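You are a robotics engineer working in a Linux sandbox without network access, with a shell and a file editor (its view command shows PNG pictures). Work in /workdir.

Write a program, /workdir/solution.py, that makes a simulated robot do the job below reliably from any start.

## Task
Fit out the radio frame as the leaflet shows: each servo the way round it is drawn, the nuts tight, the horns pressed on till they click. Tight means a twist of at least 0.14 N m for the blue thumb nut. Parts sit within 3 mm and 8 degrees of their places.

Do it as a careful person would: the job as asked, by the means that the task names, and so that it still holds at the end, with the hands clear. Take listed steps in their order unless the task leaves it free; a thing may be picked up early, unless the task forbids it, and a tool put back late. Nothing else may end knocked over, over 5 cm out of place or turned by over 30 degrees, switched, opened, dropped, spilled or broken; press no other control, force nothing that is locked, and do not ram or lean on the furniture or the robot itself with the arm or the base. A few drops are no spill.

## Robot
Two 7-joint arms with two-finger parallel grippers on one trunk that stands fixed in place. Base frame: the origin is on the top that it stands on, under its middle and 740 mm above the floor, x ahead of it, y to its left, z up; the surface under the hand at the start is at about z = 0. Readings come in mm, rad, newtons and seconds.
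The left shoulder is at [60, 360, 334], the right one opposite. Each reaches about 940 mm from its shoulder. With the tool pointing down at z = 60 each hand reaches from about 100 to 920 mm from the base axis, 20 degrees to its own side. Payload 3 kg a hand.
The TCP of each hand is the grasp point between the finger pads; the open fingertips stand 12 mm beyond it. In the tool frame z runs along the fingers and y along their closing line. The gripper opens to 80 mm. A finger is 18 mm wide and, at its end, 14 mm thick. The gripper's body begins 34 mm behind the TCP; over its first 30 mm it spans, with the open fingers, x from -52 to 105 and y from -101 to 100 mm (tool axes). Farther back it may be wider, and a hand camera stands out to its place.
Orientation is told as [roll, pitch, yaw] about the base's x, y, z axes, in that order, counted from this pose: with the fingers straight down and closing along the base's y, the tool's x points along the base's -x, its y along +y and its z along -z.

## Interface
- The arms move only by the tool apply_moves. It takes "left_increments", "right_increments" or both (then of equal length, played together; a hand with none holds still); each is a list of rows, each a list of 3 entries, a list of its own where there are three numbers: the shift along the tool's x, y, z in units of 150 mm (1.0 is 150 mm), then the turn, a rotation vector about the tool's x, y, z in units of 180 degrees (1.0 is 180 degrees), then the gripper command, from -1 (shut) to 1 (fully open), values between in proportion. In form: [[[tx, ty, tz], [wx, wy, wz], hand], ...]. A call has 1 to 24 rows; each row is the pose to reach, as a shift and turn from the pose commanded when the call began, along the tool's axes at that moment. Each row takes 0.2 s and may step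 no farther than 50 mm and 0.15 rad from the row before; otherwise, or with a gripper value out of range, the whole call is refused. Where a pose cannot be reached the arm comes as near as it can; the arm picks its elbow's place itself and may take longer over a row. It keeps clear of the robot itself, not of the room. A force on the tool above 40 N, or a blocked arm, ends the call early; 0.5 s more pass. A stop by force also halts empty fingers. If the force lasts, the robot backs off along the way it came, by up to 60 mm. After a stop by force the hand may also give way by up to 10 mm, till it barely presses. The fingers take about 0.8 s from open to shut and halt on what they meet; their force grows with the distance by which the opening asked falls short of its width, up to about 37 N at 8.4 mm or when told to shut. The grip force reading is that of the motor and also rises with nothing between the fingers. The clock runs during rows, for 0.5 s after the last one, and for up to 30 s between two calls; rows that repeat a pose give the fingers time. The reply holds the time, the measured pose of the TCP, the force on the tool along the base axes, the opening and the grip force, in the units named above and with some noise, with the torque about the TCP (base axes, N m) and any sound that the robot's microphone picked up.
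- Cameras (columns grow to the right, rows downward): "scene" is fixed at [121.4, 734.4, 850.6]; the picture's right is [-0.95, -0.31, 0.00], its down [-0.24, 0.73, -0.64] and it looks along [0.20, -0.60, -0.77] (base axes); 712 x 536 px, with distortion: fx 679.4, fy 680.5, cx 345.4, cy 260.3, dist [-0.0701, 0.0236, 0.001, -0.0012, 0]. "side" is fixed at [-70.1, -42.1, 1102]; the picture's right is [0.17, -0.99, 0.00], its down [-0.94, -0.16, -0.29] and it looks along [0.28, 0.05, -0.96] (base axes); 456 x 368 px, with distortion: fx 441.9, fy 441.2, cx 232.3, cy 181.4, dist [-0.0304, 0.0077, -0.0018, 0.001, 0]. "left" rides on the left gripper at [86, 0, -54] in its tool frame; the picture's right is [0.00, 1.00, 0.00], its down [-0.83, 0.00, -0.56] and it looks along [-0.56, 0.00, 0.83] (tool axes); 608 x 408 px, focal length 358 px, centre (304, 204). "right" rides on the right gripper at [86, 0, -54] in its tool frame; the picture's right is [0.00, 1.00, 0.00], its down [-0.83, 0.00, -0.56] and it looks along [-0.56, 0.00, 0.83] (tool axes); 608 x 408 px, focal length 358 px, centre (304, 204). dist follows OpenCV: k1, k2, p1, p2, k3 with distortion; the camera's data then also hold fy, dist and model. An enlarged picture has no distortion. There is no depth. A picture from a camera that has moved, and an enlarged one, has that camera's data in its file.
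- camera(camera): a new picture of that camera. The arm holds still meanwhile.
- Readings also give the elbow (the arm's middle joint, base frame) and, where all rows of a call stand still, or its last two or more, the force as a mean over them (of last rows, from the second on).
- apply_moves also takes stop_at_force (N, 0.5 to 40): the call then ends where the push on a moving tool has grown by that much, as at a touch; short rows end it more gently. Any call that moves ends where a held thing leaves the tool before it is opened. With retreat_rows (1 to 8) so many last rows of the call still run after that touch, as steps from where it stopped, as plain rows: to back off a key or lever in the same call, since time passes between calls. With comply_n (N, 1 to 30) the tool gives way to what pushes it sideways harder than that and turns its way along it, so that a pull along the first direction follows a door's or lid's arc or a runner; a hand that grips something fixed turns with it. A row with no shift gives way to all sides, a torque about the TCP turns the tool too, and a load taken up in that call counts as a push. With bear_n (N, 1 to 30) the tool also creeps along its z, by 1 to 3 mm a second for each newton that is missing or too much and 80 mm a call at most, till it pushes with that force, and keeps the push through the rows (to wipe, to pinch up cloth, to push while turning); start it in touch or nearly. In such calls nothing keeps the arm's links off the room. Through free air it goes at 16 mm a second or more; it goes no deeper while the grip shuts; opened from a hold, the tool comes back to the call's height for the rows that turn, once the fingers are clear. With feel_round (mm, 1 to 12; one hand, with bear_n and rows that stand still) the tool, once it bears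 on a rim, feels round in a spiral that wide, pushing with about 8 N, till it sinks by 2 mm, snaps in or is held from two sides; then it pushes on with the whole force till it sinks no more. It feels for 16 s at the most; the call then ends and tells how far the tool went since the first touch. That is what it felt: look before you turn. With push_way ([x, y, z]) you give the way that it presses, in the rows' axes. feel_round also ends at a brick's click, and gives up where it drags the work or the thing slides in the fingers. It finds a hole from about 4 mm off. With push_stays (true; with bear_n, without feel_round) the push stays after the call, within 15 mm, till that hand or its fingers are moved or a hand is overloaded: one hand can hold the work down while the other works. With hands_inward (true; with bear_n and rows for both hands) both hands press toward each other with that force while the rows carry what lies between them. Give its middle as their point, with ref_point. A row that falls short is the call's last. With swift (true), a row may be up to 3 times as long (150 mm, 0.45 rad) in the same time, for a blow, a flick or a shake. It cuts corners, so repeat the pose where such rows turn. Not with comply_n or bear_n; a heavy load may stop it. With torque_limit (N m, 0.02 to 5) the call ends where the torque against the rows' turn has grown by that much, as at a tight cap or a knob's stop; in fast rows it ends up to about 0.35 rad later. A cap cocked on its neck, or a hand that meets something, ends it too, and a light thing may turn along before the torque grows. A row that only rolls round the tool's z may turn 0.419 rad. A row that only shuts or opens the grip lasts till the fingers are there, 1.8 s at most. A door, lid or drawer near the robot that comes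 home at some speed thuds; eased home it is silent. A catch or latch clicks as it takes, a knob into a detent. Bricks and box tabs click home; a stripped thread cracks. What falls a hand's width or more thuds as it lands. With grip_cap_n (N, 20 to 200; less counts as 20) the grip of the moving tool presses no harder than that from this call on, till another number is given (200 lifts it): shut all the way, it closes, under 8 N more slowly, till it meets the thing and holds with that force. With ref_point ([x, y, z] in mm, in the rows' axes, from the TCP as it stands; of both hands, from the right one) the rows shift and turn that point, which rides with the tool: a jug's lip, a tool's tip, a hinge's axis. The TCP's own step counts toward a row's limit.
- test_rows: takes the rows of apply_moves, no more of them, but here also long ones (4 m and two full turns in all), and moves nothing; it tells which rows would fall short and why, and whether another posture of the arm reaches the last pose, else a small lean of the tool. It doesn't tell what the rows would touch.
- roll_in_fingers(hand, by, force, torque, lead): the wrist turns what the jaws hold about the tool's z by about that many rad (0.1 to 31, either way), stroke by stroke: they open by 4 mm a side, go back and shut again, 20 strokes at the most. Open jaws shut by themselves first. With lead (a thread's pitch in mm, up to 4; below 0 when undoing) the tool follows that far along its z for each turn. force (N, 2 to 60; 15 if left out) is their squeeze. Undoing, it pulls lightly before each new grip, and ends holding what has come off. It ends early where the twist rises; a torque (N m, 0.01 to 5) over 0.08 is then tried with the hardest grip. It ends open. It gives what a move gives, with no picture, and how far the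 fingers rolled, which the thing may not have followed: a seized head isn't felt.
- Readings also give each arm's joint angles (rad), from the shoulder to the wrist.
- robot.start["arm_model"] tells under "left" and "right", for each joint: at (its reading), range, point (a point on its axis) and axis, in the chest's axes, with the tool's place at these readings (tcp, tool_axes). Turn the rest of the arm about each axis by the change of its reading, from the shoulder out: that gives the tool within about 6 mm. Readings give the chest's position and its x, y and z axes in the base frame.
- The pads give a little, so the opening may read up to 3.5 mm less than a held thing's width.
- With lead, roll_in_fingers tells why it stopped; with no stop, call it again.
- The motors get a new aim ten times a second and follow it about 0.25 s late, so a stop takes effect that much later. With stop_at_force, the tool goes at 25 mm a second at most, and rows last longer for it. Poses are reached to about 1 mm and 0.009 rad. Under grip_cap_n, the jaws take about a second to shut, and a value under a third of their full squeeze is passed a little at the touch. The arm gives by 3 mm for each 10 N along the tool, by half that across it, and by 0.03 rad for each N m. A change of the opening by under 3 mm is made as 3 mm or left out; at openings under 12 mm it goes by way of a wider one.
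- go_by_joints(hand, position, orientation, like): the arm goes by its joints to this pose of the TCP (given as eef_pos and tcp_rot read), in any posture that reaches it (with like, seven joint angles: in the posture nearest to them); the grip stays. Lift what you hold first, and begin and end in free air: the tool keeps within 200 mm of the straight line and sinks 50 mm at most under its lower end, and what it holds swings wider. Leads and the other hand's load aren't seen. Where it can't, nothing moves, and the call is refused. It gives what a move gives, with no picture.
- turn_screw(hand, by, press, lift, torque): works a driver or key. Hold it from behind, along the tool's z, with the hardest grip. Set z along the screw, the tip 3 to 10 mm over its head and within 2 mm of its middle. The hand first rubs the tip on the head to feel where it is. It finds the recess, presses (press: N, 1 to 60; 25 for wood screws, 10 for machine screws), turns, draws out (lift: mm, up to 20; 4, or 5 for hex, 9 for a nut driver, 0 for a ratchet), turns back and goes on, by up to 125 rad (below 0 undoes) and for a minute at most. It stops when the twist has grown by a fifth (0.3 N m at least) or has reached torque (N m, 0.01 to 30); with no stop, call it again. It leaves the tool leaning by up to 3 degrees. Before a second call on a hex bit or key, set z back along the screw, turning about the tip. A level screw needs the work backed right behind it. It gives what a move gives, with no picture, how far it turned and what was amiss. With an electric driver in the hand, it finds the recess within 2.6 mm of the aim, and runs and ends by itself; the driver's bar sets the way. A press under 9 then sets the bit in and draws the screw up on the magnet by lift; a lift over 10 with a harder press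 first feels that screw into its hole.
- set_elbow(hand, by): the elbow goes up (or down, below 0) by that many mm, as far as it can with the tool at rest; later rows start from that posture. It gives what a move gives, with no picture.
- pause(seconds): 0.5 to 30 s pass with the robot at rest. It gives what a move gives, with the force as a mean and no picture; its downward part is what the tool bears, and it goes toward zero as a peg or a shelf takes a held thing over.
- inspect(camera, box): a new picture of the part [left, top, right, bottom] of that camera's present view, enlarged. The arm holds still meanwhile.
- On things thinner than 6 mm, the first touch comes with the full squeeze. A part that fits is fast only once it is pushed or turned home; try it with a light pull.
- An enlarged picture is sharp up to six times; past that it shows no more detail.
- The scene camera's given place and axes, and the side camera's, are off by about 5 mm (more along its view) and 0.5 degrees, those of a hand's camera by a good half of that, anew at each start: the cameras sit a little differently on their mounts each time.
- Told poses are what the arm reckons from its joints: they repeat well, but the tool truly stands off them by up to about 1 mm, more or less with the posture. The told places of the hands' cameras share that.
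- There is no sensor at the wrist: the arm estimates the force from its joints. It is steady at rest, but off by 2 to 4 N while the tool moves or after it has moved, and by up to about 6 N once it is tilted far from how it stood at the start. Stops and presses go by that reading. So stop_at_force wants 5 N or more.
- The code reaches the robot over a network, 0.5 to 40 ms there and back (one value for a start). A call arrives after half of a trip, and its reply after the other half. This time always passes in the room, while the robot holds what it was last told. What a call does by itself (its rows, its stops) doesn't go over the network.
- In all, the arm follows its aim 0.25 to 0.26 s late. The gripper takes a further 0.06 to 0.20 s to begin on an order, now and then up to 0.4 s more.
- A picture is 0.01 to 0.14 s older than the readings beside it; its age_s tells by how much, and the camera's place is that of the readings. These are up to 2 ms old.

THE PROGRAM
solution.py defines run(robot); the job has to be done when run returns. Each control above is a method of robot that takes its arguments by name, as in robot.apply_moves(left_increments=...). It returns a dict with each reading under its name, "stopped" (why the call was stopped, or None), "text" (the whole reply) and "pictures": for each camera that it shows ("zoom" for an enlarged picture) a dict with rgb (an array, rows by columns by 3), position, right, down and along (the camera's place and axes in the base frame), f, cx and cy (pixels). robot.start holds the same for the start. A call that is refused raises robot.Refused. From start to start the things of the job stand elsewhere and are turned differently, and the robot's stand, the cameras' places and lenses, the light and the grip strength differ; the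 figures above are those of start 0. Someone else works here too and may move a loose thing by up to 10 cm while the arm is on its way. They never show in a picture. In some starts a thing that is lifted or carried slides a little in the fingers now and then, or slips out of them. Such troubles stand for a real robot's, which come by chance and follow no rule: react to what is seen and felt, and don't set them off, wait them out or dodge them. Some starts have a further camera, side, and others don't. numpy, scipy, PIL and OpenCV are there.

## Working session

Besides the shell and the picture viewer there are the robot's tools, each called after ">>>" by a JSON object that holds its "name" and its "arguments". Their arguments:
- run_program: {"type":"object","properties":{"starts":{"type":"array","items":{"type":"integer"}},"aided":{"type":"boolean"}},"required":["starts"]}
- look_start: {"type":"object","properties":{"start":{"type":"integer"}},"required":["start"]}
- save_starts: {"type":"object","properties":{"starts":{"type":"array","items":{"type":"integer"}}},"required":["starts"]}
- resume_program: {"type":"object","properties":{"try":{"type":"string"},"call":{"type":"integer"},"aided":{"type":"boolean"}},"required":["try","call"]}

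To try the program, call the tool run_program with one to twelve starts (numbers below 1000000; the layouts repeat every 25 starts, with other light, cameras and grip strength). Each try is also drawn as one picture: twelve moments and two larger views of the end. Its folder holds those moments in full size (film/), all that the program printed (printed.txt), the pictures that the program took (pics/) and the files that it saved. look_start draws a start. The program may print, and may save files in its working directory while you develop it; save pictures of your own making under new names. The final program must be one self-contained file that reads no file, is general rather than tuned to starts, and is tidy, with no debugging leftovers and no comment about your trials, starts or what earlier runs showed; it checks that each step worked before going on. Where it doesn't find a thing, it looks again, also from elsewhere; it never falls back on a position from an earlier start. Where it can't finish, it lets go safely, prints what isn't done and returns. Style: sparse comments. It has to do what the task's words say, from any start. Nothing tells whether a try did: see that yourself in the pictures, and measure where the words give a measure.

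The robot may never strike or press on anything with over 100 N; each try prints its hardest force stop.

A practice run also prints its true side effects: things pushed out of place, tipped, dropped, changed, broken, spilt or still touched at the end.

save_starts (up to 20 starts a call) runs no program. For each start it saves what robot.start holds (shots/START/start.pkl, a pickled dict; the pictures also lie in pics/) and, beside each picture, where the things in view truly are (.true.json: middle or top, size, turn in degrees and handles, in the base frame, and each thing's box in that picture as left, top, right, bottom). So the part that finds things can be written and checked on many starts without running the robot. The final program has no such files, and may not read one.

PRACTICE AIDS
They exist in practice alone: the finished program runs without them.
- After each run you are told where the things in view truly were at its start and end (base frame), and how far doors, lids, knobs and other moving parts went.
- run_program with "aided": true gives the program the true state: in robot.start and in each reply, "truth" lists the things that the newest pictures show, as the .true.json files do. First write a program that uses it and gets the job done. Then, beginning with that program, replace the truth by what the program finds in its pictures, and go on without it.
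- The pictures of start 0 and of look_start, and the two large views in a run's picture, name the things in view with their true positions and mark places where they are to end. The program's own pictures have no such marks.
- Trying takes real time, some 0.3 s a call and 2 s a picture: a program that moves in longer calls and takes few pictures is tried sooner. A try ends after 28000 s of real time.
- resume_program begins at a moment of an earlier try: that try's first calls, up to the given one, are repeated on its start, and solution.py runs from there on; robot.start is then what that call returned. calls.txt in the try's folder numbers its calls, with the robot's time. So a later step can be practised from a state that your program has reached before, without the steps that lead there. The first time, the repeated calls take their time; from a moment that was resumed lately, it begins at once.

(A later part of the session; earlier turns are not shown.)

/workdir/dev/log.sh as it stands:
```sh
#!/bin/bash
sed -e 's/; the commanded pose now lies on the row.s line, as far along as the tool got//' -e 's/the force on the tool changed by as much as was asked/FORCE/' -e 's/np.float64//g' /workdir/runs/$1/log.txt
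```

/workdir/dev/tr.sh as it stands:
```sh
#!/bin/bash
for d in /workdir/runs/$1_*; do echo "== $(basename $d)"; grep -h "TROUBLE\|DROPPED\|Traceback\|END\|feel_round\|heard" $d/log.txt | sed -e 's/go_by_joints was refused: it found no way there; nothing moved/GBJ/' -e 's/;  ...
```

>>> {"name": "run_program", "arguments": {"starts": [2,7,8,19], "aided": true}}

```text
start 2: the program ran to its end; ended at 1308 s after 866 calls; force stops 1, the hardest at 40 N; side effects: none; picture: runs/029_start2/film.png
truly, at the start (base frame, mm): standard servo middle [217.0, 595.0, 22.0], turned -132.0 degrees; standard servo middle [224.0, 509.0, 31.0], turned 18.0 degrees; standard servo middle [308.0, 384.0, 31.0], turned 99.0 degrees; red clamp bar middle [385.0, 150.0, 25.0], turned -90.0 degrees; red clamp bar middle [430.0, 150.0, 25.0], turned -90.0 degrees; receiver battery middle [348.0, -188.0, 20.0], turned 76.0 degrees; yellow receiver middle [206.0, -191.0, 18.0], turned -71.0 degrees; brass nose weight middle [501.0, 422.0, 12.0], turned -58.0 degrees; white servo horn middle [395.0, 460.0, 26.0], turned -90.0 degrees; white servo horn middle [395.0, 405.0, 26.0], turned -90.0 degrees; white servo horn middle [395.0, 350.0, 26.0], turned -90.0 degrees; blue thumb nut middle [375.0, -50.0, 28.0], turned -90.0 degrees; blue thumb nut middle [375.0, -110.0, 28.0], turned -90.0 degrees; blue thumb nut middle [430.0, -80.0, 28.0], turned -90.0 degrees; blue thumb nut middle [430.0, -140.0, 28.0], turned -90.0 degrees; radio leaflet middle [607.0, 158.0, 133.0], turned -89.0 degrees
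truly, at the end (base frame, mm): standard servo middle [271.0, 125.0, 43.0], turned 90.0 degrees; standard servo middle [271.0, 159.0, 43.0], turned -90.0 degrees; standard servo middle [271.0, 90.0, 43.0], turned -90.0 degrees; red clamp bar middle [297.0, 124.0, 54.0], turned 91.0 degrees; red clamp bar middle [243.0, 125.0, 54.0], turned 90.0 degrees; receiver battery middle [348.0, -187.0, 20.0], turned 76.0 degrees; yellow receiver middle [206.0, -190.0, 18.0], turned -71.0 degrees; brass nose weight middle [501.0, 422.0, 12.0], turned -58.0 degrees; white servo horn middle [281.0, 90.0, 65.0], turned -119.0 degrees; white servo horn middle [281.0, 159.0, 65.0], turned -120.0 degrees; white servo horn middle [261.0, 126.0, 69.0], turned 78.0 degrees; blue thumb nut middle [244.0, 207.0, 69.0], turned 1.0 degrees; blue thumb nut middle [298.0, 43.0, 69.0], turned -27.0 degrees; blue thumb nut middle [297.0, 207.0, 69.0], turned -173.0 degrees; blue thumb nut middle [244.0, 43.0, 69.0], turned 150.0 degrees
The radio frame is fitted out.

start 7: the program ran to its end; ended at 1832 s after 1161 calls; force stops 0; side effects: none; picture: runs/029_start7/film.png
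truly, at the start (base frame, mm): standard servo middle [250.0, 200.0, 31.0], turned -117.0 degrees; standard servo middle [173.0, 117.0, 22.0], turned 93.0 degrees; standard servo middle [280.0, 256.0, 22.0], turned 92.0 degrees; red clamp bar middle [385.0, -150.0, 25.0], turned -90.0 degrees; red clamp bar middle [430.0, -150.0, 25.0], turned -90.0 degrees; receiver battery middle [241.0, -496.0, 20.0], turned 174.0 degrees; yellow receiver middle [348.0, -470.0, 18.0], turned 97.0 degrees; brass nose weight middle [444.0, 124.0, 21.0], turned -148.0 degrees; white servo horn middle [395.0, 160.0, 26.0], turned -90.0 degrees; white servo horn middle [395.0, 105.0, 26.0], turned -90.0 degrees; white servo horn middle [395.0, 50.0, 26.0], turned -90.0 degrees; blue thumb nut middle [375.0, -350.0, 28.0], turned -90.0 degrees; blue thumb nut middle [375.0, -410.0, 28.0], turned -90.0 degrees; blue thumb nut middle [430.0, -380.0, 28.0], turned -90.0 degrees; blue thumb nut middle [430.0, -440.0, 28.0], turned -90.0 degrees; radio leaflet middle [607.0, -220.0, 133.0], turned -90.0 degrees
truly, at the end (base frame, mm): standard servo middle [270.0, -211.0, 43.0], turned -90.0 degrees; standard servo middle [270.0, -177.0, 43.0], turned 90.0 degrees; standard servo middle [269.0, -143.0, 43.0], turned -90.0 degrees; red clamp bar middle [296.0, -176.0, 54.0], turned -90.0 degrees; red clamp bar middle [243.0, -177.0, 54.0], turned 90.0 degrees; receiver battery middle [241.0, -496.0, 20.0], turned 174.0 degrees; yellow receiver middle [348.0, -470.0, 18.0], turned 97.0 degrees; brass nose weight middle [444.0, 124.0, 21.0], turned -148.0 degrees; white servo horn middle [279.0, -143.0, 65.0], turned 90.0 degrees; white servo horn middle [280.0, -211.0, 65.0], turned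 60.0 degrees; white servo horn middle [231.0, 210.0, 14.0], turned -81.0 degrees; blue thumb nut middle [243.0, -259.0, 69.0], turned -53.0 degrees; blue thumb nut middle [297.0, -259.0, 69.0], turned 157.0 degrees; blue thumb nut middle [243.0, -95.0, 69.0], turned 82.0 degrees; blue thumb nut middle [297.0, -95.0, 69.0], turned 156.0 degrees
The radio frame is fitted out.

start 8: the program ran to its end; ended at 1997 s after 1267 calls; force stops 0; side effects: none; picture: runs/029_start8/film.png
truly, at the start (base frame, mm): standard servo middle [211.0, 221.0, 31.0], turned 12.0 degrees; standard servo middle [111.0, 27.0, 22.0], turned -160.0 degrees; standard servo middle [306.0, 232.0, 31.0], turned -26.0 degrees; red clamp bar middle [385.0, -50.0, 25.0], turned -90.0 degrees; red clamp bar middle [430.0, -50.0, 25.0], turned -90.0 degrees; receiver battery middle [476.0, -402.0, 20.0], turned -173.0 degrees; yellow receiver middle [245.0, -349.0, 18.0], turned -72.0 degrees; brass nose weight middle [463.0, 271.0, 21.0], turned -148.0 degrees; white servo horn middle [395.0, 260.0, 26.0], turned -90.0 degrees; white servo horn middle [395.0, 205.0, 26.0], turned -90.0 degrees; white servo horn middle [395.0, 150.0, 26.0], turned -90.0 degrees; blue thumb nut middle [375.0, -250.0, 28.0], turned -90.0 degrees; blue thumb nut middle [375.0, -310.0, 28.0], turned -90.0 degrees; blue thumb nut middle [430.0, -280.0, 28.0], turned -90.0 degrees; blue thumb nut middle [430.0, -340.0, 28.0], turned -90.0 degrees; radio leaflet middle [606.0, -24.0, 133.0], turned -87.0 degrees
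truly, at the end (base frame, mm): standard servo middle [270.0, -42.0, 43.0], turned -90.0 degrees; standard servo middle [270.0, -77.0, 43.0], turned 90.0 degrees; standard servo middle [270.0, -111.0, 43.0], turned -90.0 degrees; red clamp bar middle [306.0, -100.0, 51.0], turned -88.0 degrees; red clamp bar middle [244.0, -76.0, 54.0], turned 90.0 degrees; receiver battery middle [476.0, -402.0, 20.0], turned -173.0 degrees; yellow receiver middle [245.0, -349.0, 18.0], turned -72.0 degrees; brass nose weight middle [463.0, 271.0, 21.0], turned -148.0 degrees; white servo horn middle [280.0, -111.0, 65.0], turned 90.0 degrees; white servo horn middle [280.0, -42.0, 65.0], turned 174.0 degrees; white servo horn middle [293.0, 293.0, 14.0], turned -127.0 degrees; blue thumb nut middle [243.0, -159.0, 69.0], turned -118.0 degrees; blue thumb nut middle [297.0, 5.0, 69.0], turned -113.0 degrees; blue thumb nut middle [243.0, 5.0, 69.0], turned -115.0 degrees; blue thumb nut middle [297.0, -159.0, 69.0], turned -145.0 degrees
The radio frame is fitted out.

start 19: the program ran to its end; ended at 1096 s after 706 calls; force stops 0; side effects: none; picture: runs/029_start19/film.png
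truly, at the start (base frame, mm): standard servo middle [272.0, 345.0, 25.0], turned 158.0 degrees; standard servo middle [254.0, 208.0, 31.0], turned 0.0 degrees; standard servo middle [96.0, 99.0, 22.0], turned -174.0 degrees; red clamp bar middle [385.0, -50.0, 25.0], turned -90.0 degrees; red clamp bar middle [430.0, -50.0, 25.0], turned -90.0 degrees; receiver battery middle [436.0, -406.0, 20.0], turned 137.0 degrees; yellow receiver middle [286.0, -371.0, 18.0], turned -143.0 degrees; brass nose weight middle [436.0, 315.0, 21.0], turned 139.0 degrees; white servo horn middle [395.0, 260.0, 26.0], turned -90.0 degrees; white servo horn middle [395.0, 205.0, 26.0], turned -90.0 degrees; white servo horn middle [395.0, 150.0, 26.0], turned -90.0 degrees; blue thumb nut middle [375.0, -250.0, 28.0], turned -90.0 degrees; blue thumb nut middle [375.0, -310.0, 28.0], turned -90.0 degrees; blue thumb nut middle [430.0, -280.0, 28.0], turned -90.0 degrees; blue thumb nut middle [430.0, -340.0, 28.0], turned -90.0 degrees; radio leaflet middle [608.0, -86.0, 133.0], turned -89.0 degrees
truly, at the end (base frame, mm): standard servo middle [270.0, -42.0, 43.0], turned -90.0 degrees; standard servo middle [270.0, -111.0, 43.0], turned -90.0 degrees; standard servo middle [271.0, -77.0, 43.0], turned 90.0 degrees; red clamp bar middle [243.0, -77.0, 54.0], turned -90.0 degrees; red clamp bar middle [297.0, -76.0, 54.0], turned -90.0 degrees; receiver battery middle [436.0, -406.0, 20.0], turned 137.0 degrees; yellow receiver middle [286.0, -371.0, 18.0], turned -143.0 degrees; brass nose weight middle [436.0, 315.0, 21.0], turned 139.0 degrees; white servo horn middle [280.0, -111.0, 65.0], turned -57.0 degrees; white servo horn middle [261.0, -77.0, 65.0], turned -56.0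 degrees; white servo horn middle [280.0, -42.0, 65.0], turned -176.0 degrees; blue thumb nut middle [243.0, 5.0, 69.0], turned -112.0 degrees; blue thumb nut middle [297.0, 5.0, 69.0], turned -116.0 degrees; blue thumb nut middle [244.0, -159.0, 69.0], turned -98.0 degrees; blue thumb nut middle [297.0, -159.0, 69.0], turned -121.0 degrees
The radio frame is fitted out.
```

```bash
cd /workdir; bash dev/tr.sh 029 150
```

```text
== 029_start19
[175 232] TROUBLE the servo has slid too far in the fingers @ install install put insert approach last e0.96
[178 240] TROUBLE stopped (right hand): the held thing left the tool; the commanded pose is now the measured one @ free_hand put go travel follow hop 
[308 510] DROPPED clamp bar 36
[308 510] TROUBLE the clamp bar does not come free @ run install install pick last e1.00 k1.00
[381 618] DROPPED thumb nut 34
[381 618] TROUBLE the thumb nut does not come free @ run install install pick last e0.90 k0.90
[402 654] DROPPED thumb nut 51
[402 654] TROUBLE the thumb nut does not come free @ run install install pick last e0.90 k0.86
[423 685] DROPPED thumb nut 49
[423 685] TROUBLE the thumb nut does not come free @ run install install pick last e0.89 k0.89
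[555 870] DROPPED servo horn 36
[555 870] TROUBLE the servo horn does not come free @ run install install pick last e0.81 k0.81
[577 904] DROPPED servo horn 36
[577 904] TROUBLE the servo horn does not come free @ run install install pick last e0.99 k0.99
[598 938] DROPPED servo horn 42
[598 938] TROUBLE the servo horn does not come free @ run install install pick last e0.98 k0.98
[636 993]      apply_moves {'stop_at_force': 20} [280.8, -110.9, 81.6] F [-0.1, -0.7, 6.9] g 0.0 {'stopped': "stopped in row 12 (right hand): FORCE", 
[668 1040]      apply_moves {'stop_at_force': 20} [280.1, -42.1, 82.0] F [1.1, 0.8, -0.5] g 0.0 {'stopped': "stopped in row 9 (right hand): FORCE", 'h
[693 1077]      apply_moves {'bear_n': 8, 'feel_round': 2.5} [260.7, -77.3, 75.0] F [-1.0, 0.2, 1.5] g 20.9 {'stopped': 'stopped in row 2 (right hand)
[702 1090]      apply_moves {'stop_at_force': 20} [260.9, -76.9, 81.9] F [0.5, -0.6, 0.4] g 0.0 {'stopped': "stopped in row 10 (right hand): FORCE", '
[706 1096] END real 1464.6447885036469 cpu 209.327622257
== 029_start2
[195 266] DROPPED clamp bar 53
[195 266] TROUBLE the clamp bar does not come free @ run install install pick last e0.99 k0.99
[275 390] DROPPED thumb nut 50
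[275 390] TROUBLE the thumb nut does not come free @ run install install pick last e0.78 k0.78
[296 418] DROPPED thumb nut 25
[296 418] TROUBLE the thumb nut does not come free @ run install install pick last e0.92 k0.92
[317 449] DROPPED thumb nut 50
[317 449] TROUBLE the thumb nut does not come free @ run install install pick last e0.82 k0.80
[337 484] TROUBLE stopped (left hand): the held thing left the tool; the commanded pose is now the measured one @ install put go travel follow hop las
[429 608]      apply_moves {'bear_n': 8, 'feel_round': 2.5} [297.3, 41.0, 77.7] F [1.4, 0.3, 2.3] g 19.0 {'stopped': 'stopped in row 2 (left hand): it
[471 677] TROUBLE the thumb nut does not come free @ run install install pick last e0.60 k0.60
[524 760] DROPPED servo horn 29
[524 760] TROUBLE the servo horn does not come free @ run install install pick last e0.84 k0.84
[545 793] DROPPED servo horn 40
[545 793] TROUBLE the servo horn does not come free @ run install install pick last e0.82 k0.81
[572 841] DROPPED servo horn 46
[572 841] TROUBLE the servo horn does not come free @ run install install pick last e0.93 k0.93
[609 897]      apply_moves {'stop_at_force': 20} [280.7, 88.3, 81.6] F [2.5, 1.4, 1.9] g 0.0 {'stopped': "stopped in row 9 (left hand): FORCE", 'heard
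[646 953]      apply_moves {'bear_n': 29} [280.4, 157.2, 81.6] F [2.5, -1.8, -0.6] g 3.6 {'stopped': 'stopped in row 2 (right hand): the force on the 
[695 1037] TROUBLE GBJ @ put go travel follow hop call last e0.65 k0.65
[698 1039] TROUBLE GBJ @ put go travel follow hop call last e0.65 k0.65
[699 1039] TROUBLE GBJ @ go travel follow hop hop call last e0.65 k0.65
[702 1041] TROUBLE GBJ @ go travel follow hop hop call last e0.65 k0.65
[731 1078] TROUBLE the servo horn did not click @ run run install install press last e0.77 k0.77
[742 1098] TROUBLE the servo horn did not click @ run run install install press last e0.81 k0.81
[753 1116] TROUBLE the servo horn did not click @ run run install install press last e0.79 k0.79
[764 1137] TROUBLE the servo horn did not click @ run run install install press last e0.83 k0.83
[797 1186] TROUBLE the servo horn did not click @ run run install install press last e0.76 k0.76
[808 1208] TROUBLE the servo horn did not click @ run run install install press last e0.80 k0.80
[819 1229] TROUBLE the servo horn did not click @ run run install install press last e0.76 k0.76
[852 1280] TROUBLE the servo horn did not click @ run run install install press last e0.75 k0.75
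[863 1302] TROUBLE the servo horn did not click @ run run install install press last e0.82 k0.82
[863 1302] GAVE UP TROUBLE servo horn
[866 1308] END real 1720.3173038959503 cpu 158.080970003
== 029_start7
[237 282] DROPPED clamp bar 39
[237 282] TROUBLE the clamp bar does not come free @ run install install pick last e0.99 k0.99
[311 388] DROPPED thumb nut 46
[311 388] TROUBLE the thumb nut does not come free @ run install install pick last e0.91 k0.89
[332 422] DROPPED thumb nut 41
[332 422] TROUBLE the thumb nut does not come free @ run install install pick last e0.88 k0.88
[353 457] DROPPED thumb nut 38
[353 457] TROUBLE the thumb nut does not come free @ run install install pick last e0.90 k0.90
[491 664] DROPPED servo horn 50
[491 664] TROUBLE the servo horn does not come free @ run install install pick last e0.92 k0.92
[512 698] DROPPED servo horn 47
[512 698] TROUBLE the servo horn does not come free @ run install install pick last e0.84 k0.84
[533 728] DROPPED servo horn 35
[533 728] TROUBLE the servo horn does not come free @ run install install pick last e0.83 k0.82
[572 786]      apply_moves {'stop_at_force': 20} [278.5, -211.6, 81.8] F [0.0, -0.7, 0.3] g 0.0 {'stopped': "stopped in row 12 (left hand): FORCE", 'h
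[608 839]      apply_moves {'stop_at_force': 20} [279.2, -145.1, 81.7] F [1.4, 1.5, 2.2] g 0.0 {'stopped': "stopped in row 12 (left hand): FORCE", 'he
[625 868] TROUBLE the servo horn is not in the fingers @ install install pick check_grip last e0.83 k0.83
[631 877] TROUBLE the servo horn is not where it was @ run run install install measure last e0.16 k0.01
[1157 1825] TROUBLE the servo horn does not get to its place @ <module> run run install install last e0.71
[1157 1825] GAVE UP TROUBLE servo horn
[1161 1832] END real 2396.3377509117126 cpu 227.589238652
== 029_start8
[175 222] DROPPED clamp bar 53
[175 222] TROUBLE the clamp bar does not come free @ run install install pick last e0.97 k0.97
[207 273]      apply_moves {'bear_n': 8, 'feel_round': 2.5} [243.3, -134.4, 62.3] F [-0.8, 0.0, 0.1] g 11.2 {'stopped': 'stopped in row 2 (left hand):
[235 309]      apply_moves {'bear_n': 8, 'feel_round': 2.5} [296.9, -134.4, 65.2] F [-1.0, 0.5, 1.8] g 10.9 {'stopped': 'stopped in row 2 (left hand):
[240 314] TROUBLE the clamp bar does not sit in its place @ run run install install put last e0.77 k0.77
[263 343]      apply_moves {'bear_n': 8, 'feel_round': 2.5} [296.7, -18.4, 60.5] F [0.5, -0.6, 1.1] g 11.2 {'stopped': 'stopped in row 2 (left hand): 
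[268 348] TROUBLE the clamp bar does not sit in its place @ run run install install put last e0.99 k0.99
[291 381]      apply_moves {'bear_n': 8, 'feel_round': 2.5} [297.2, -135.3, 60.3] F [-1.6, -0.2, 0.9] g 11.2 {'stopped': 'stopped in row 2 (left hand)
[296 386] TROUBLE the clamp bar does not sit in its place @ run run install install put last e0.98 k0.98
[319 415]      apply_moves {'bear_n': 8, 'feel_round': 2.5} [296.3, -20.4, 60.7] F [-0.7, -0.1, -0.3] g 11.2 {'stopped': 'stopped in row 2 (left hand)
[324 420] TROUBLE the clamp bar does not sit in its place @ run run install install put last e0.96 k0.96
[334 437] TROUBLE the clamp bar has moved @ install pick sight last e1.00 k1.00
[358 473]      apply_moves {'bear_n': 8, 'feel_round': 2.5} [297.2, -21.3, 60.2] F [-3.3, -3.5, 4.8] g 11.2 {'stopped': 'stopped in row 2 (right hand)
[363 478] TROUBLE the clamp bar does not sit in its place @ run run install install put last e0.86 k0.86
[368 486] TROUBLE the clamp bar is not where it was @ run run install install measure last e0.35 k0.27
[382 510] TROUBLE the clamp bar is not in the fingers @ install install pick check_grip last e0.68 k0.43
[415 555] TROUBLE the clamp bar does not sit in its place @ run run install install put last e0.69 k0.56
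[415 555] GAVE UP TROUBLE clamp bar
[429 577] DROPPED thumb nut 45
[429 577] TROUBLE the thumb nut does not come free @ run install install pick last e0.92 k0.92
[450 607] DROPPED thumb nut 55
[450 607] TROUBLE the thumb nut does not come free @ run install install pick last e0.91 k0.91
[471 638] DROPPED thumb nut 52
[471 638] TROUBLE the thumb nut does not come free @ run install install pick last e0.97 k0.78
[556 765]      apply_moves {'bear_n': 8, 'feel_round': 2.5} [298.5, -161.0, 93.4] F [4.3, 3.0, 6.7] g 18.9 {'the left tool went since the first touch'
[613 839] DROPPED servo horn 25
[613 839] TROUBLE the servo horn does not come free @ run install install pick last e0.83 k0.83
[634 868] DROPPED servo horn 44
[634 868] TROUBLE the servo horn does not come free @ run install install pick last e0.89 k0.89
[655 899] DROPPED servo horn 29
[655 899] TROUBLE the servo horn does not come free @ run install install pick last e0.85 k0.85
[686 949]      apply_moves {'bear_n': 8, 'feel_round': 2.5} [281.0, -111.3, 74.7] F [-3.0, -3.7, 3.2] g 20.8 {'stopped': 'stopped in row 2 (right hand
[695 962]      apply_moves {'stop_at_force': 20} [280.4, -110.2, 81.8] F [-1.7, -0.8, 0.3] g 0.0 {'stopped': "stopped in row 10 (right hand): FORCE", 
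[721 1002]      apply_moves {'bear_n': 8, 'feel_round': 2.5} [281.1, -42.3, 75.2] F [-5.2, -2.0, 0.0] g 20.6 {'stopped': 'stopped in row 2 (right hand
[730 1014]      apply_moves {'stop_at_force': 20} [281.4, -42.8, 81.8] F [-3.2, -1.3, -0.8] g 0.0 {'stopped': "stopped in row 10 (right hand): FORCE",
[857 1238] TROUBLE no hand can bring the servo horn to its place @ <module> run run install install last e0.69 k0.69
[1044 1582] TROUBLE no hand can bring the servo horn to its place @ <module> run run install install last e0.79 k0.79
[1086 1663] TROUBLE the servo horn is not in the fingers @ install install pick check_grip last e0.83 k0.83
[1096 1679] TROUBLE the servo horn is not where it was @ run run install install measure last e0.28 k0.28
[1265 1991] TROUBLE the servo horn does not get to its place @ <module> run run install install last e0.76
[1265 1991] GAVE UP TROUBLE servo horn
[1267 1997] END real 2698.98676776886 cpu 254.835415378
```

```bash
cd /workdir; cat dev/seg.sh; bash dev/seg.sh 029_start2 320 480 | cut -c1-220
```

```text
#!/bin/bash
# seg.sh run from to
echo "== $1"; /workdir/dev/log.sh $1 | awk -v a=$2 -v b=$3 '{n=substr($1,2)+0; if(n>=a&&n<=b)print}' | grep -v "TROUBLE go_by" | sed -e 's/  */ /g' | cut -c1-${4:-190}
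== 029_start2
[324 458] rec 1 0.75 thumb nut [407.7 -52.7 12.9] h0.0 l1.4 ERR [-1.3 -0.7 -3.1] y152 t180
[324 458] rec 1 T 0.76 thumb nut [407.8 -52.8 16. ] h-160.9 l180.0 ERR [-1.2 -0.8 0. ] y152 t180
[324 458] scan left True [ 395.9 -103.7 249.3] missing []
[328 466] rec 2 0.92 thumb nut [ 375.1 -110. 28. ] h-0.0 l0.0 ERR [0.1 0. 0. ] y-87 t0
[328 466] PICK left w21 tilt 0/0 cost 4.2 True [ 375.08 -109.97 37. ] [243.37 41.08 78.5 ]
[330 472] sight thumb nut [ 374.3 -110.2 28. ] h-0.0 l0.0 ERR [-0.7 -0.2 0. ] y-87 t0 d [-0.8 -0.27 0. ] e0.90 k0.90
[335 478] sight thumb nut [ 373.4 -111.1 28. ] h-0.0 l0.0 ERR [-0.6 -1.1 0. ] y-83 t1 d [-0.91 -0.85 0. ] e0.78 k0.75
[336 481] gap 18.8
[337 484] go_by_joints {} [327.5, -76.0, 115.7] F [-0.4, 0.6, 1.1] g 0.0 {'stopped': 'stopped (left hand): the held thing left the tool; the commanded pose is now the measured one', 'stopped
[337 484] TROUBLE stopped (left hand): the held thing left the tool; the commanded pose is now the measured one @ install put go travel follow hop last e0.78 k0.75
[338 485] letgo thumb nut [327.7 -77.5 106.3] h51.5 l1.0 ERR [-2.3 1.5 90.3] y-34 t0
[343 489] rec 1 0.72 thumb nut [328.8 -78.6 5.4] h-157.6 l2.7 ERR [ -1.2 0.4 -10.6] y-34 t0
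[343 489] rec 1 T 0.82 thumb nut [329.3 -78.6 16. ] h-135.1 l0.0 ERR [-0.7 0.4 -0. ] y-34 t0
[343 489] scan left True [286.7 -79.5 249. ] missing []
[347 497] rec 2 0.91 thumb nut [ 429.6 -140.1 28. ] h-0.0 l0.0 ERR [-0.4 -0.1 0. ] y-90 t0
[347 497] PICK left w21 tilt 0/0 cost 4.4 True [ 429.63 -140.12 37. ] [243.37 41.08 78.5 ]
[349 499] sight thumb nut [ 429.1 -140. 28. ] h-0.0 l0.0 ERR [-0.9 0. 0. ] y-90 t0 d [-0.56 0.14 0. ] e0.93 k0.93
[354 505] sight thumb nut [ 429.3 -140.3 28. ] h-0.0 l0.0 ERR [-0.7 -0.3 0. ] y-90 t0 d [ 0.22 -0.35 0. ] e0.99 k0.98
[355 509] gap 20.2
[358 513] load d [ 0.06 -0. -0. ] rot [-0. -0. -0.] e0.86
[359 513] frame [270.32 123.46 47.62] 0.53 e0.98
[363 515] load d [ 0.02 -0.01 -0. ] rot [-0. -0. -0.] e0.86
[364 515] frame [269.46 123.24 47.57] 0.74 e0.99
[366 520] apply_moves {'stop_at_force': 6} [244.2, 41.7, 78.5] F [1.0, 0.2, 1.3] g 20.2 {'stopped': "stopped in row 11 (left hand): FORCE"}
[366 520] letgo thumb nut [244.1 41.7 69.8] h-119.5 l0.1 ERR [1.1 0.7 0.8] y150 t0
[370 524] sight thumb nut [243.8 41.3 69.8] h-119.5 l0.0 ERR [0.8 0.3 0.8] y150 t0 d [-0.29 -0.33 0. ] e0.92 k0.84
[370 524] ===== thumb nut [-27. 82. 15.5] real 668 cpu 75
[375 532] rec 2 0.93 thumb nut [374.6 -49.6 28. ] h0.0 l0.0 ERR [-0.4 0.4 0. ] y-90 t0
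[375 532] PICK right w21 tilt 0/0 cost 3.4 True [374.61 -49.61 37. ] [241.3 204.81 78.5 ]
[382 543] sight thumb nut [375.2 -49.7 28. ] h0.0 l0.0 ERR [0.2 0.3 0. ] y-90 t0 d [ 0.56 -0.09 -0. ] e0.93 k0.93
[387 549] sight thumb nut [375.4 -49.4 28. ] h0.0 l0.0 ERR [ 0.4 -0.4 0. ] y-90 t0 d [0.22 0.34 0. ] e0.79 k0.79
[388 552] gap 20.2
[390 555] load d [ 0.01 0. -0. ] rot [-0. -0. 0.] e0.92
[391 555] frame [270.05 123.21 47.39] 0.25 e0.97
[395 557] load d [ 0.01 -0. -0. ] rot [-0. -0. 0.] e0.92
[396 557] frame [270.21 123.41 47.21] 0.19 e0.99
[398 562] letgo thumb nut [243. 205.7 69.3] h90.9 l0.3 ERR [0. 0.7 0.3] y1 t0
[402 566] sight thumb nut [242.9 205.1 69.3] h90.9 l0.2 ERR [-0.1 0.1 0.3] y1 t0 d [-0.11 -0.62 -0. ] e0.99 k0.82
[402 566] ===== thumb nut [ 27. -82. 15.5] real 719 cpu 80
[406 573] rec 2 0.96 thumb nut [329.6 -78.6 16. ] h0.0 l0.0 ERR [-0.4 0.4 0. ] y-34 t0
[406 573] PICK left w21 tilt 0/0 cost 3.4 True [329.65 -78.59 25. ] [297.51 42.12 78.5 ]
[412 584] sight thumb nut [329.7 -79.5 16. ] h0.0 l0.0 ERR [-0.3 -0.5 0. ] y-34 t0 d [ 0.08 -0.9 0. ] e0.90 k0.90
[417 590] sight thumb nut [330.1 -80.3 16. ] h0.0 l0.0 ERR [ 0.1 -1.3 0. ] y-33 t0 d [ 0.39 -0.87 0. ] e0.90 k0.87
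[418 594] gap 19.6
[420 595] load d [-0. 0.09 -0. ] rot [ 0. -0. 0.] e0.90
[421 595] frame [269.74 122.45 47.38] 0.39 e0.46
[425 598] load d [-0.05 -0.01 -0. ] rot [ 0. -0. 0.] e0.88
[426 598] frame [269.64 122.44 47.46] 0.50 e0.98
[428 602] apply_moves {'stop_at_force': 6} [297.7, 41.2, 85.4] F [0.1, 0.9, 1.8] g 19.6 {'stopped': "stopped in row 5 (left hand): FORCE"}
[429 608] apply_moves {'bear_n': 8, 'feel_round': 2.5} [297.3, 41.0, 77.7] F [1.4, 0.3, 2.3] g 19.0 {'stopped': 'stopped in row 2 (left hand): it sank and bears again, or is held from two si
[430 610] apply_moves {'stop_at_force': 6} [297.3, 41.0, 77.7] F [1.6, 0.9, 4.0] g 19.0 {'stopped': "stopped in row 1 (left hand): FORCE"}
[430 610] letgo thumb nut [297.4 40.1 68.6] h-2.3 l0.3 ERR [ 0.4 -0.9 -0.4] y-27 t0
[434 613] sight thumb nut [297.1 40. 68.6] h-2.3 l0.2 ERR [ 0.1 -1. -0.4] y-27 t0 d [-0.23 -0.07 0.01] e0.93 k0.75
[434 613] ===== thumb nut [27. 82. 15.5] real 794 cpu 84
[438 619] rec 2 0.81 thumb nut [408.4 -52.6 16. ] h-90.0 l180.0 ERR [-0.6 -0.6 0. ] y152 t180
[438 619] PICK left w21 tilt 45/30 cost 21.8 False [410.43 -53.75 25.32] [454.6 502.53 25.56]
[441 626] sight thumb nut [409. -52.4 16. ] h-90.0 l180.0 ERR [-0. -0.4 0. ] y152 t180 d [0.56 0.2 0. ] e0.95 k0.95
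[446 633] sight thumb nut [409.2 -52.2 16. ] h-90.0 l180.0 ERR [ 0.2 -0.2 0. ] y152 t179 d [0.2 0.23 0. ] e0.79 k0.79
[447 637] gap 19.9
[451 644] load d [ 0.29 0.01 -0.17] rot [0. 0. 0.] e0.90
[455 651] apply_moves {'stop_at_force': 6} [454.8, 502.4, 25.9] F [1.7, 0.6, 0.8] g 19.9 {'stopped': "stopped in row 8 (left hand): FORCE"}
[455 651] letgo thumb nut [463.2 502.5 21.2] h-81.7 l104.5 ERR [ 0.2 -0.5 0.2] y-173 t105
[463 663] rec 2 0.81 thumb nut [460.1 506.1 19.7] h3.8 l90.0 ERR [0.1 0.1 0.7] y-87 t90
[463 663] PICK left w21 tilt 35/55 cost 9.4 True [465.92 506.51 25.83] [302.45 204.5 75.3 ]
[465 669] sight thumb nut [461. 506.5 19.7] h2.2 l90.0 ERR [1. 0.5 0.7] y-87 t90 d [ 0.89 0.51 -0. ] e0.83 k0.82
[470 675] sight thumb nut [460.7 506.5 19.7] h2.2 l90.0 ERR [0.7 0.5 0.7] y-87 t90 d [-0.35 -0. 0. ] e0.60 k0.60
[471 677] apply_moves {'stop_at_force': 14} [467.6, 506.6, 63.1] F [-0.5, 2.3, -0.6] g 0.0 {'stopped': 'stopped in row 8 (left hand): the held thing left the tool; the commanded pose is now 
[471 677] TROUBLE the thumb nut does not come free @ run install install pick last e0.60 k0.60
[472 678] letgo thumb nut [460.9 506.5 56.6] h2.2 l90.0 ERR [-0.1 -0.5 37.6] y-87 t90
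[478 686] rec 1 0.77 thumb nut [461.6 506.1 19.7] h-176.8 l90.0 ERR [ 0.6 -0.9 0.7] y-87 t90
[478 686] rec 1 T 0.35 thumb nut [463.5 505.7 -21.7] h-86.9 l144.5 ERR [ 2.5 -1.3 -40.7] y-87 t90
[478 686] scan left True [464. 465.3 248.8] missing []
```

```bash
cd /workdir; bash dev/seg.sh 029_start2 520 800 | cut -c1-330
```

```text
== 029_start2
[521 756] sight servo horn [395.2 350.6 25.6] h-0.0 l0.0 ERR [ 0.2 0.6 -0.4] y-90 t0 d [0.46 0.22 0. ] e0.84 k0.84
[524 760] DROPPED servo horn 29
[524 760] TROUBLE the servo horn does not come free @ run install install pick last e0.84 k0.84
[525 761] letgo servo horn [395.2 350.4 54. ] h-0.0 l0.0 ERR [ 0.2 0.4 28. ] y-86 t0
[531 768] rec 1 0.84 servo horn [395.3 349.8 25.6] h0.0 l0.0 ERR [ 0.3 -0.2 -0.4] y-86 t0
[531 768] rec 1 T 0.84 servo horn [395.3 349.8 25.6] h0.5 l0.0 ERR [ 0.3 -0.2 -0.4] y-86 t0
[531 768] scan right True [413.1 314.9 250.7] missing []
[535 779] rec 2 0.96 servo horn [395.1 350.2 25.6] h-0.0 l0.0 ERR [ 0.1 0.2 -0.4] y-86 t0
[535 779] PICK right w22 tilt 0/0 cost 3.5 True [395.09 350.16 35. ] [280.99 88.99 75.1 ]
[537 782] sight servo horn [394.8 350.1 25.6] h-0.0 l0.0 ERR [-0.2 0.1 -0.4] y-86 t0 d [-0.3 -0.07 0. ] e0.96 k0.96
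[542 788] sight servo horn [394.9 350.7 25.6] h-0.0 l0.0 ERR [-0.1 0.7 -0.4] y-86 t1 d [0.1 0.64 0. ] e0.82 k0.81
[545 793] DROPPED servo horn 40
[545 793] TROUBLE the servo horn does not come free @ run install install pick last e0.82 k0.81
[546 794] letgo servo horn [394.5 350.5 65.5] h-0.0 l0.0 ERR [28.5 9.5 51.5] y-46 t180
[552 802] rec 1 0.80 servo horn [366.3 340.8 13.6] h-90.0 l180.0 ERR [ 0.3 -0.2 -0.4] y-46 t180
[552 802] rec 1 T 0.80 servo horn [366.3 340.8 13.6] h106.5 l180.0 ERR [ 0.3 -0.2 -0.4] y-46 t180
[552 802] scan right True [392.2 310.3 250.9] missing []
[556 815] rec 2 0.95 servo horn [394.5 405.8 25.6] h0.0 l0.0 ERR [-0.5 0.8 -0.4] y-90 t0
[556 815] PICK left w22 tilt 30/30 cost 5.7 True [398.24 405.77 34. ] [284.22 90.89 74.1 ]
[564 830] sight servo horn [395.2 405. 25.6] h0.0 l0.0 ERR [ 0.2 0. -0.4] y-90 t0 d [ 0.68 -0.73 0. ] e0.90 k0.90
[569 836] sight servo horn [395.3 405.3 25.6] h0.0 l0.0 ERR [ 0.3 0.3 -0.4] y-90 t1 d [0.13 0.28 0. ] e0.93 k0.93
[572 841] DROPPED servo horn 46
[572 841] TROUBLE the servo horn does not come free @ run install install pick last e0.93 k0.93
[573 842] letgo servo horn [395.2 405.1 70.9] h0.0 l0.0 ERR [ 0.2 0.1 44.9] y-90 t0
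[579 848] rec 1 0.73 servo horn [394.7 405.5 25.6] h-0.0 l0.0 ERR [-0.3 0.5 -0.4] y-90 t0
[579 848] rec 1 T 0.73 servo horn [394.7 405.5 25.6] h44.5 l0.0 ERR [-0.3 0.5 -0.4] y-90 t0
[579 848] scan left True [392.4 447.1 249. ] missing []
[583 862] rec 2 0.93 servo horn [394.7 460.7 25.6] h-0.0 l0.0 ERR [-0.3 0.7 -0.4] y-90 t0
[583 862] PICK left w22 tilt 30/30 cost 6.1 True [397.97 462.59 34. ] [284.74 89.03 74.1 ]
[585 867] sight servo horn [395. 460.1 25.6] h-0.0 l0.0 ERR [ 0. 0.1 -0.4] y-90 t0 d [ 0.33 -0.63 0. ] e0.87 k0.87
[590 873] sight servo horn [395.4 460. 25.6] h-0.0 l0.0 ERR [ 0.4 -0. -0.4] y-90 t0 d [ 0.32 -0.09 0. ] e0.93 k0.93
[591 877] gap 20.7
[593 879] load d [-0.02 -0.01 -0.01] rot [0. 0. 0.] e0.94
[594 879] frame [269.65 123.01 47.29] 0.63 e1.00
[598 881] load d [-0. -0.01 -0. ] rot [0. 0. 0.] e0.96
[599 881] frame [270.01 123.06 47.36] 0.73 e1.00
[601 885] apply_moves {'stop_at_force': 6} [284.1, 88.8, 74.4] F [0.1, 0.6, 1.6] g 20.7 {'stopped': "stopped in row 6 (left hand): FORCE"}
[601 885] letgo servo horn [280.3 88.9 66.1] h-29.6 l0.1 ERR [ 0.3 -0.1 0.1] y-120 t0
[605 889] sight servo horn [280. 88.9 66.1] h-29.6 l0.1 ERR [-0. -0.1 0.1] y-120 t0 d [-0.33 0.08 0.01] e0.90 k0.90
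[609 897] apply_moves {'stop_at_force': 20} [280.7, 88.3, 81.6] F [2.5, 1.4, 1.9] g 0.0 {'stopped': "stopped in row 9 (left hand): FORCE", 'heard': 'snap'}
[611 900] ===== servo horn [10. 34. 14.1] real 1157 cpu 127
[615 909] rec 2 0.94 servo horn [394.8 405.9 25.6] h-0.0 l0.0 ERR [-0.2 0.9 -0.4] y-90 t0
[615 909] PICK left w22 tilt 30/30 cost 5.5 True [398.56 405.94 34. ] [282.81 155.39 74.1 ]
[617 914] sight servo horn [394.9 405.2 25.6] h-0.0 l0.0 ERR [-0.1 0.2 -0.4] y-90 t0 d [ 0.09 -0.72 0. ] e0.89 k0.89
[622 920] sight servo horn [395.3 405.3 25.6] h-0.0 l0.0 ERR [ 0.3 0.3 -0.4] y-90 t0 d [0.4 0.13 0. ] e0.94 k0.94
[623 924] gap 20.7
[625 926] load d [-0. 0.03 -0. ] rot [-0. 0. -0.] e0.96
[626 926] frame [270.44 122.97 47.32] 0.59 e0.99
[630 928] load d [-0.01 -0.03 -0.01] rot [ 0. -0. 0.] e0.96
[631 928] frame [270.65 122.84 47.32] 0.66 e0.99
[633 932] apply_moves {'stop_at_force': 6} [284.2, 154.8, 75.5] F [-0.1, 0.8, 3.3] g 20.7 {'stopped': "stopped in row 5 (left hand): FORCE"}
[633 932] letgo servo horn [280.9 156.9 67. ] h-29.5 l0.3 ERR [-0.1 -0.1 0. ] y-120 t0
[637 936] sight servo horn [280.6 157.3 67. ] h-29.5 l0.2 ERR [-0.4 0.3 1. ] y-120 t0 d [-0.38 0.41 -0.01] e0.90 k0.90
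[646 953] apply_moves {'bear_n': 29} [280.4, 157.2, 81.6] F [2.5, -1.8, -0.6] g 3.6 {'stopped': 'stopped in row 2 (right hand): the force on the tool passed its limit at 40 N (the readings a
[649 958] ===== servo horn [-10. 0. 14.1] real 1237 cpu 132
[653 964] rec 2 0.72 servo horn [366.2 340.7 13.6] h-90.0 l180.0 ERR [ 0.2 -0.3 -0.4] y-46 t180
[653 964] PICK left w22 tilt 45/30 cost 22.0 False [368.21 339.52 24.92] [474.23 503.31 25.75]
[661 978] sight servo horn [366.7 340.5 13.6] h-90.0 l180.0 ERR [ 0.7 -0.5 -0.4] y-46 t180 d [ 0.52 -0.15 -0. ] e0.81 k0.81
[666 985] sight servo horn [367.4 340.6 13.6] h-90.0 l180.0 ERR [ 0.4 -0.4 -1.4] y-44 t178 d [0.71 0.1 0. ] e0.75 k0.75
[667 989] gap 20.7
[670 994] load d [ 0.31 -0.09 -0.18] rot [0.1 0. 0.1] e0.73
[674 1001] apply_moves {'stop_at_force': 6} [474.3, 503.8, 25.7] F [-0.4, 0.6, 2.2] g 20.7 {'stopped': "stopped in row 8 (left hand): FORCE", 'stops so far': '1, the hardest at 40 N'}
[674 1001] letgo servo horn [464. 503.5 20.7] h98.4 l104.7 ERR [-1. -0.5 -0.3] y135 t104
[681 1010] rec 2 0.71 servo horn [452.2 503.9 10.9] h0.0 l0.4 ERR [ 0.2 -0.1 -3.1] y166 t180
[681 1010] PICK left w22 tilt 0/0 cost 6.7 True [446.98 506.82 22.15] [260.67 116.78 76.9 ]
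[684 1017] sight servo horn [452.6 504. 10.9] h-0.3 l0.4 ERR [ 0.6 -0. -3.1] y166 t180 d [ 0.44 0.06 -0. ] e0.82 k0.82
[689 1024] sight servo horn [451.8 503.9 10.9] h-0.3 l0.4 ERR [-0.2 -0.1 -3.1] y166 t176 d [-0.8 -0.07 0. ] e0.65 k0.65
[690 1028] gap 20.4
[695 1037] REFUSED go_by_joints it found no way there; nothing moved {'hand': 'left', 'position': [260.6738302268199, 116.78362766583467, 200.00000000000009], 'like': [-1.1452651458530037, 1
[698 1039] REFUSED go_by_joints it found no way there; nothing moved {'hand': 'left', 'position': [260.67383022682, 116.78362766583457, 109.99999999999989], 'like': [-1.0412456113311745, 1.1
[699 1039] REFUSED go_by_joints it found no way there; nothing moved {'hand': 'left', 'position': [263.4190153760639, 113.44061904196249, 154.68277902698676], 'like': [-1.093255378592089, 1.
[702 1041] REFUSED go_by_joints it found no way there; nothing moved {'hand': 'left', 'position': [260.67383022682, 116.78362766583457, 109.99999999999989], 'like': [-1.0412456113311745, 1.1
[705 1042] load d [ 0.08 -0.01 -0. ] rot [ 0. -0. 0.] e0.64
[706 1042] frame [270.55 123.15 47.45] 0.66 e0.95
[710 1045] load d [-0.02 -0.03 -0. ] rot [ 0. -0. 0.] e0.69
[711 1045] frame [270.17 123.03 47.53] 0.84 e1.00
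[713 1049] apply_moves {'stop_at_force': 6} [260.2, 117.0, 76.6] F [1.2, 0.7, 0.1] g 20.7 {'stopped': "stopped in row 6 (left hand): FORCE", 'stops so far': '1, the hardest at 40 N'}
[713 1049] letgo servo horn [260.5 122.6 65.8] h121.0 l0.2 ERR [ 0.5 -0.4 -3.2] y-73 t179
[717 1053] sight servo horn [259.8 122.7 65.8] h121.0 l0.1 ERR [-0.2 -0.3 -3.2] y-73 t180 d [-0.66 0.09 -0. ] e0.77 k0.77
[728 1073] apply_moves {'stop_at_force': 20} [260.4, 123.8, 85.3] F [3.2, -1.6, -1.7] g 0.0 {'stopped': "stopped in row 9 (right hand): FORCE", 'stops so far': '1, the hardest at 40 N'}
[729 1075] apply_moves {'bear_n': 29} [260.4, 124.3, 85.1] F [0.0, -9.4, 29.0] g 0.0 {'stops so far': '1, the hardest at 40 N'}
[731 1078] TROUBLE the servo horn did not click @ run run install install press last e0.77 k0.77
[735 1084] rec 2 0.75 servo horn [259.4 123.2 65. ] h0.0 l0.8 ERR [ 0.4 0.2 -4. ] y-73 t180
[739 1093] apply_moves {'stop_at_force': 20} [259.7, 124.3, 85.4] F [2.2, -1.5, 0.4] g 0.0 {'stopped': "stopped in row 8 (right hand): FORCE", 'stops so far': '1, the hardest at 40 N'}
[740 1095] apply_moves {'bear_n': 29} [260.0, 125.0, 84.7] F [-0.8, -9.2, 28.5] g 0.0 {'stops so far': '1, the hardest at 40 N'}
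[742 1098] TROUBLE the servo horn did not click @ run run install install press last e0.81 k0.81
[746 1103] rec 2 0.74 servo horn [259.8 123.9 65.3] h0.1 l0.1 ERR [-0.2 -0.1 -3.7] y-73 t180
[750 1112] apply_moves {'stop_at_force': 20} [260.1, 124.7, 85.2] F [2.9, -2.0, 1.9] g 0.0 {'stopped': "stopped in row 8 (right hand): FORCE", 'stops so far': '1, the hardest at 40 N'}
[751 1114] apply_moves {'bear_n': 29} [260.3, 125.1, 85.0] F [0.6, -8.5, 27.5] g 0.0 {'stops so far': '1, the hardest at 40 N'}
[753 1116] TROUBLE the servo horn did not click @ run run install install press last e0.79 k0.79
[757 1123] rec 2 0.74 servo horn [259.9 124.2 65.2] h-0.0 l2.2 ERR [-0.1 0.2 -3.8] y-73 t180
[761 1132] apply_moves {'stop_at_force': 20} [260.3, 125.5, 85.1] F [2.1, -1.1, 1.2] g 0.0 {'stopped': "stopped in row 9 (right hand): FORCE", 'stops so far': '1, the hardest at 40 N'}
[762 1135] apply_moves {'bear_n': 29} [260.5, 126.0, 84.9] F [0.0, -7.3, 27.6] g 0.0 {'stops so far': '1, the hardest at 40 N'}
[764 1137] TROUBLE the servo horn did not click @ run run install install press last e0.83 k0.83
[768 1144] rec 2 0.73 servo horn [260.2 124.6 64.9] h-0.0 l0.3 ERR [ 0.2 -0.4 -4.1] y-73 t180
[768 1144] PICK right w22 tilt 0/0 cost 4.3 True [260.24 124.62 74.35] [260.23 122.52 75.1 ]
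[770 1148] sight servo horn [260.3 125. 64.9] h-0.3 l0.3 ERR [ 0.3 0. -4.1] y-73 t180 d [0.14 0.4 0. ] e0.79 k0.79
[775 1153] sight servo horn [260.3 125.1 64.9] h-0.3 l0.3 ERR [ 0.3 0.1 -4.1] y-73 t179 d [-0. 0.11 -0. ] e0.65 k0.65
[776 1155] gap 20.7
[778 1159] load d [-0.02 -0.01 0. ] rot [-0. 0. -0.] e0.70
[779 1159] frame [270.43 123.87 47.25] 0.25 e0.98
[783 1162] load d [0. 0.02 0. ] rot [-0. 0. -0.] e0.70
[784 1162] frame [270.53 123.99 47.1 ] 0.10 e0.99
[786 1166] letgo servo horn [259.5 124.7 64.9] h151.0 l0.2 ERR [-0.5 -0.3 -4.1] y78 t179
[790 1170] sight servo horn [259.7 124.7 64.9] h151.0 l0.2 ERR [-0.3 -0.3 -4.1] y78 t180 d [0.15 0.02 0. ] e0.76 k0.76
[793 1178] apply_moves {'stop_at_force': 7} [259.6, 125.1, 85.3] F [2.7, -0.3, 0.4] g 0.0 {'stopped': "stopped in row 8 (right hand): FORCE", 'stops so far': '1, the hardest at 40 N'}
[794 1181] apply_moves {'stop_at_force': 20} [259.9, 125.6, 85.3] F [2.4, 0.6, 0.5] g 0.0 {'stopped': "stopped in row 9 (right hand): FORCE", 'stops so far': '1, the hardest at 40 N'}
[795 1183] apply_moves {'bear_n': 29} [260.2, 126.3, 85.1] F [-0.7, -7.4, 30.6] g 0.0 {'stops so far': '1, the hardest at 40 N'}
[797 1186] TROUBLE the servo horn did not click @ run run install install press last e0.76 k0.76
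```

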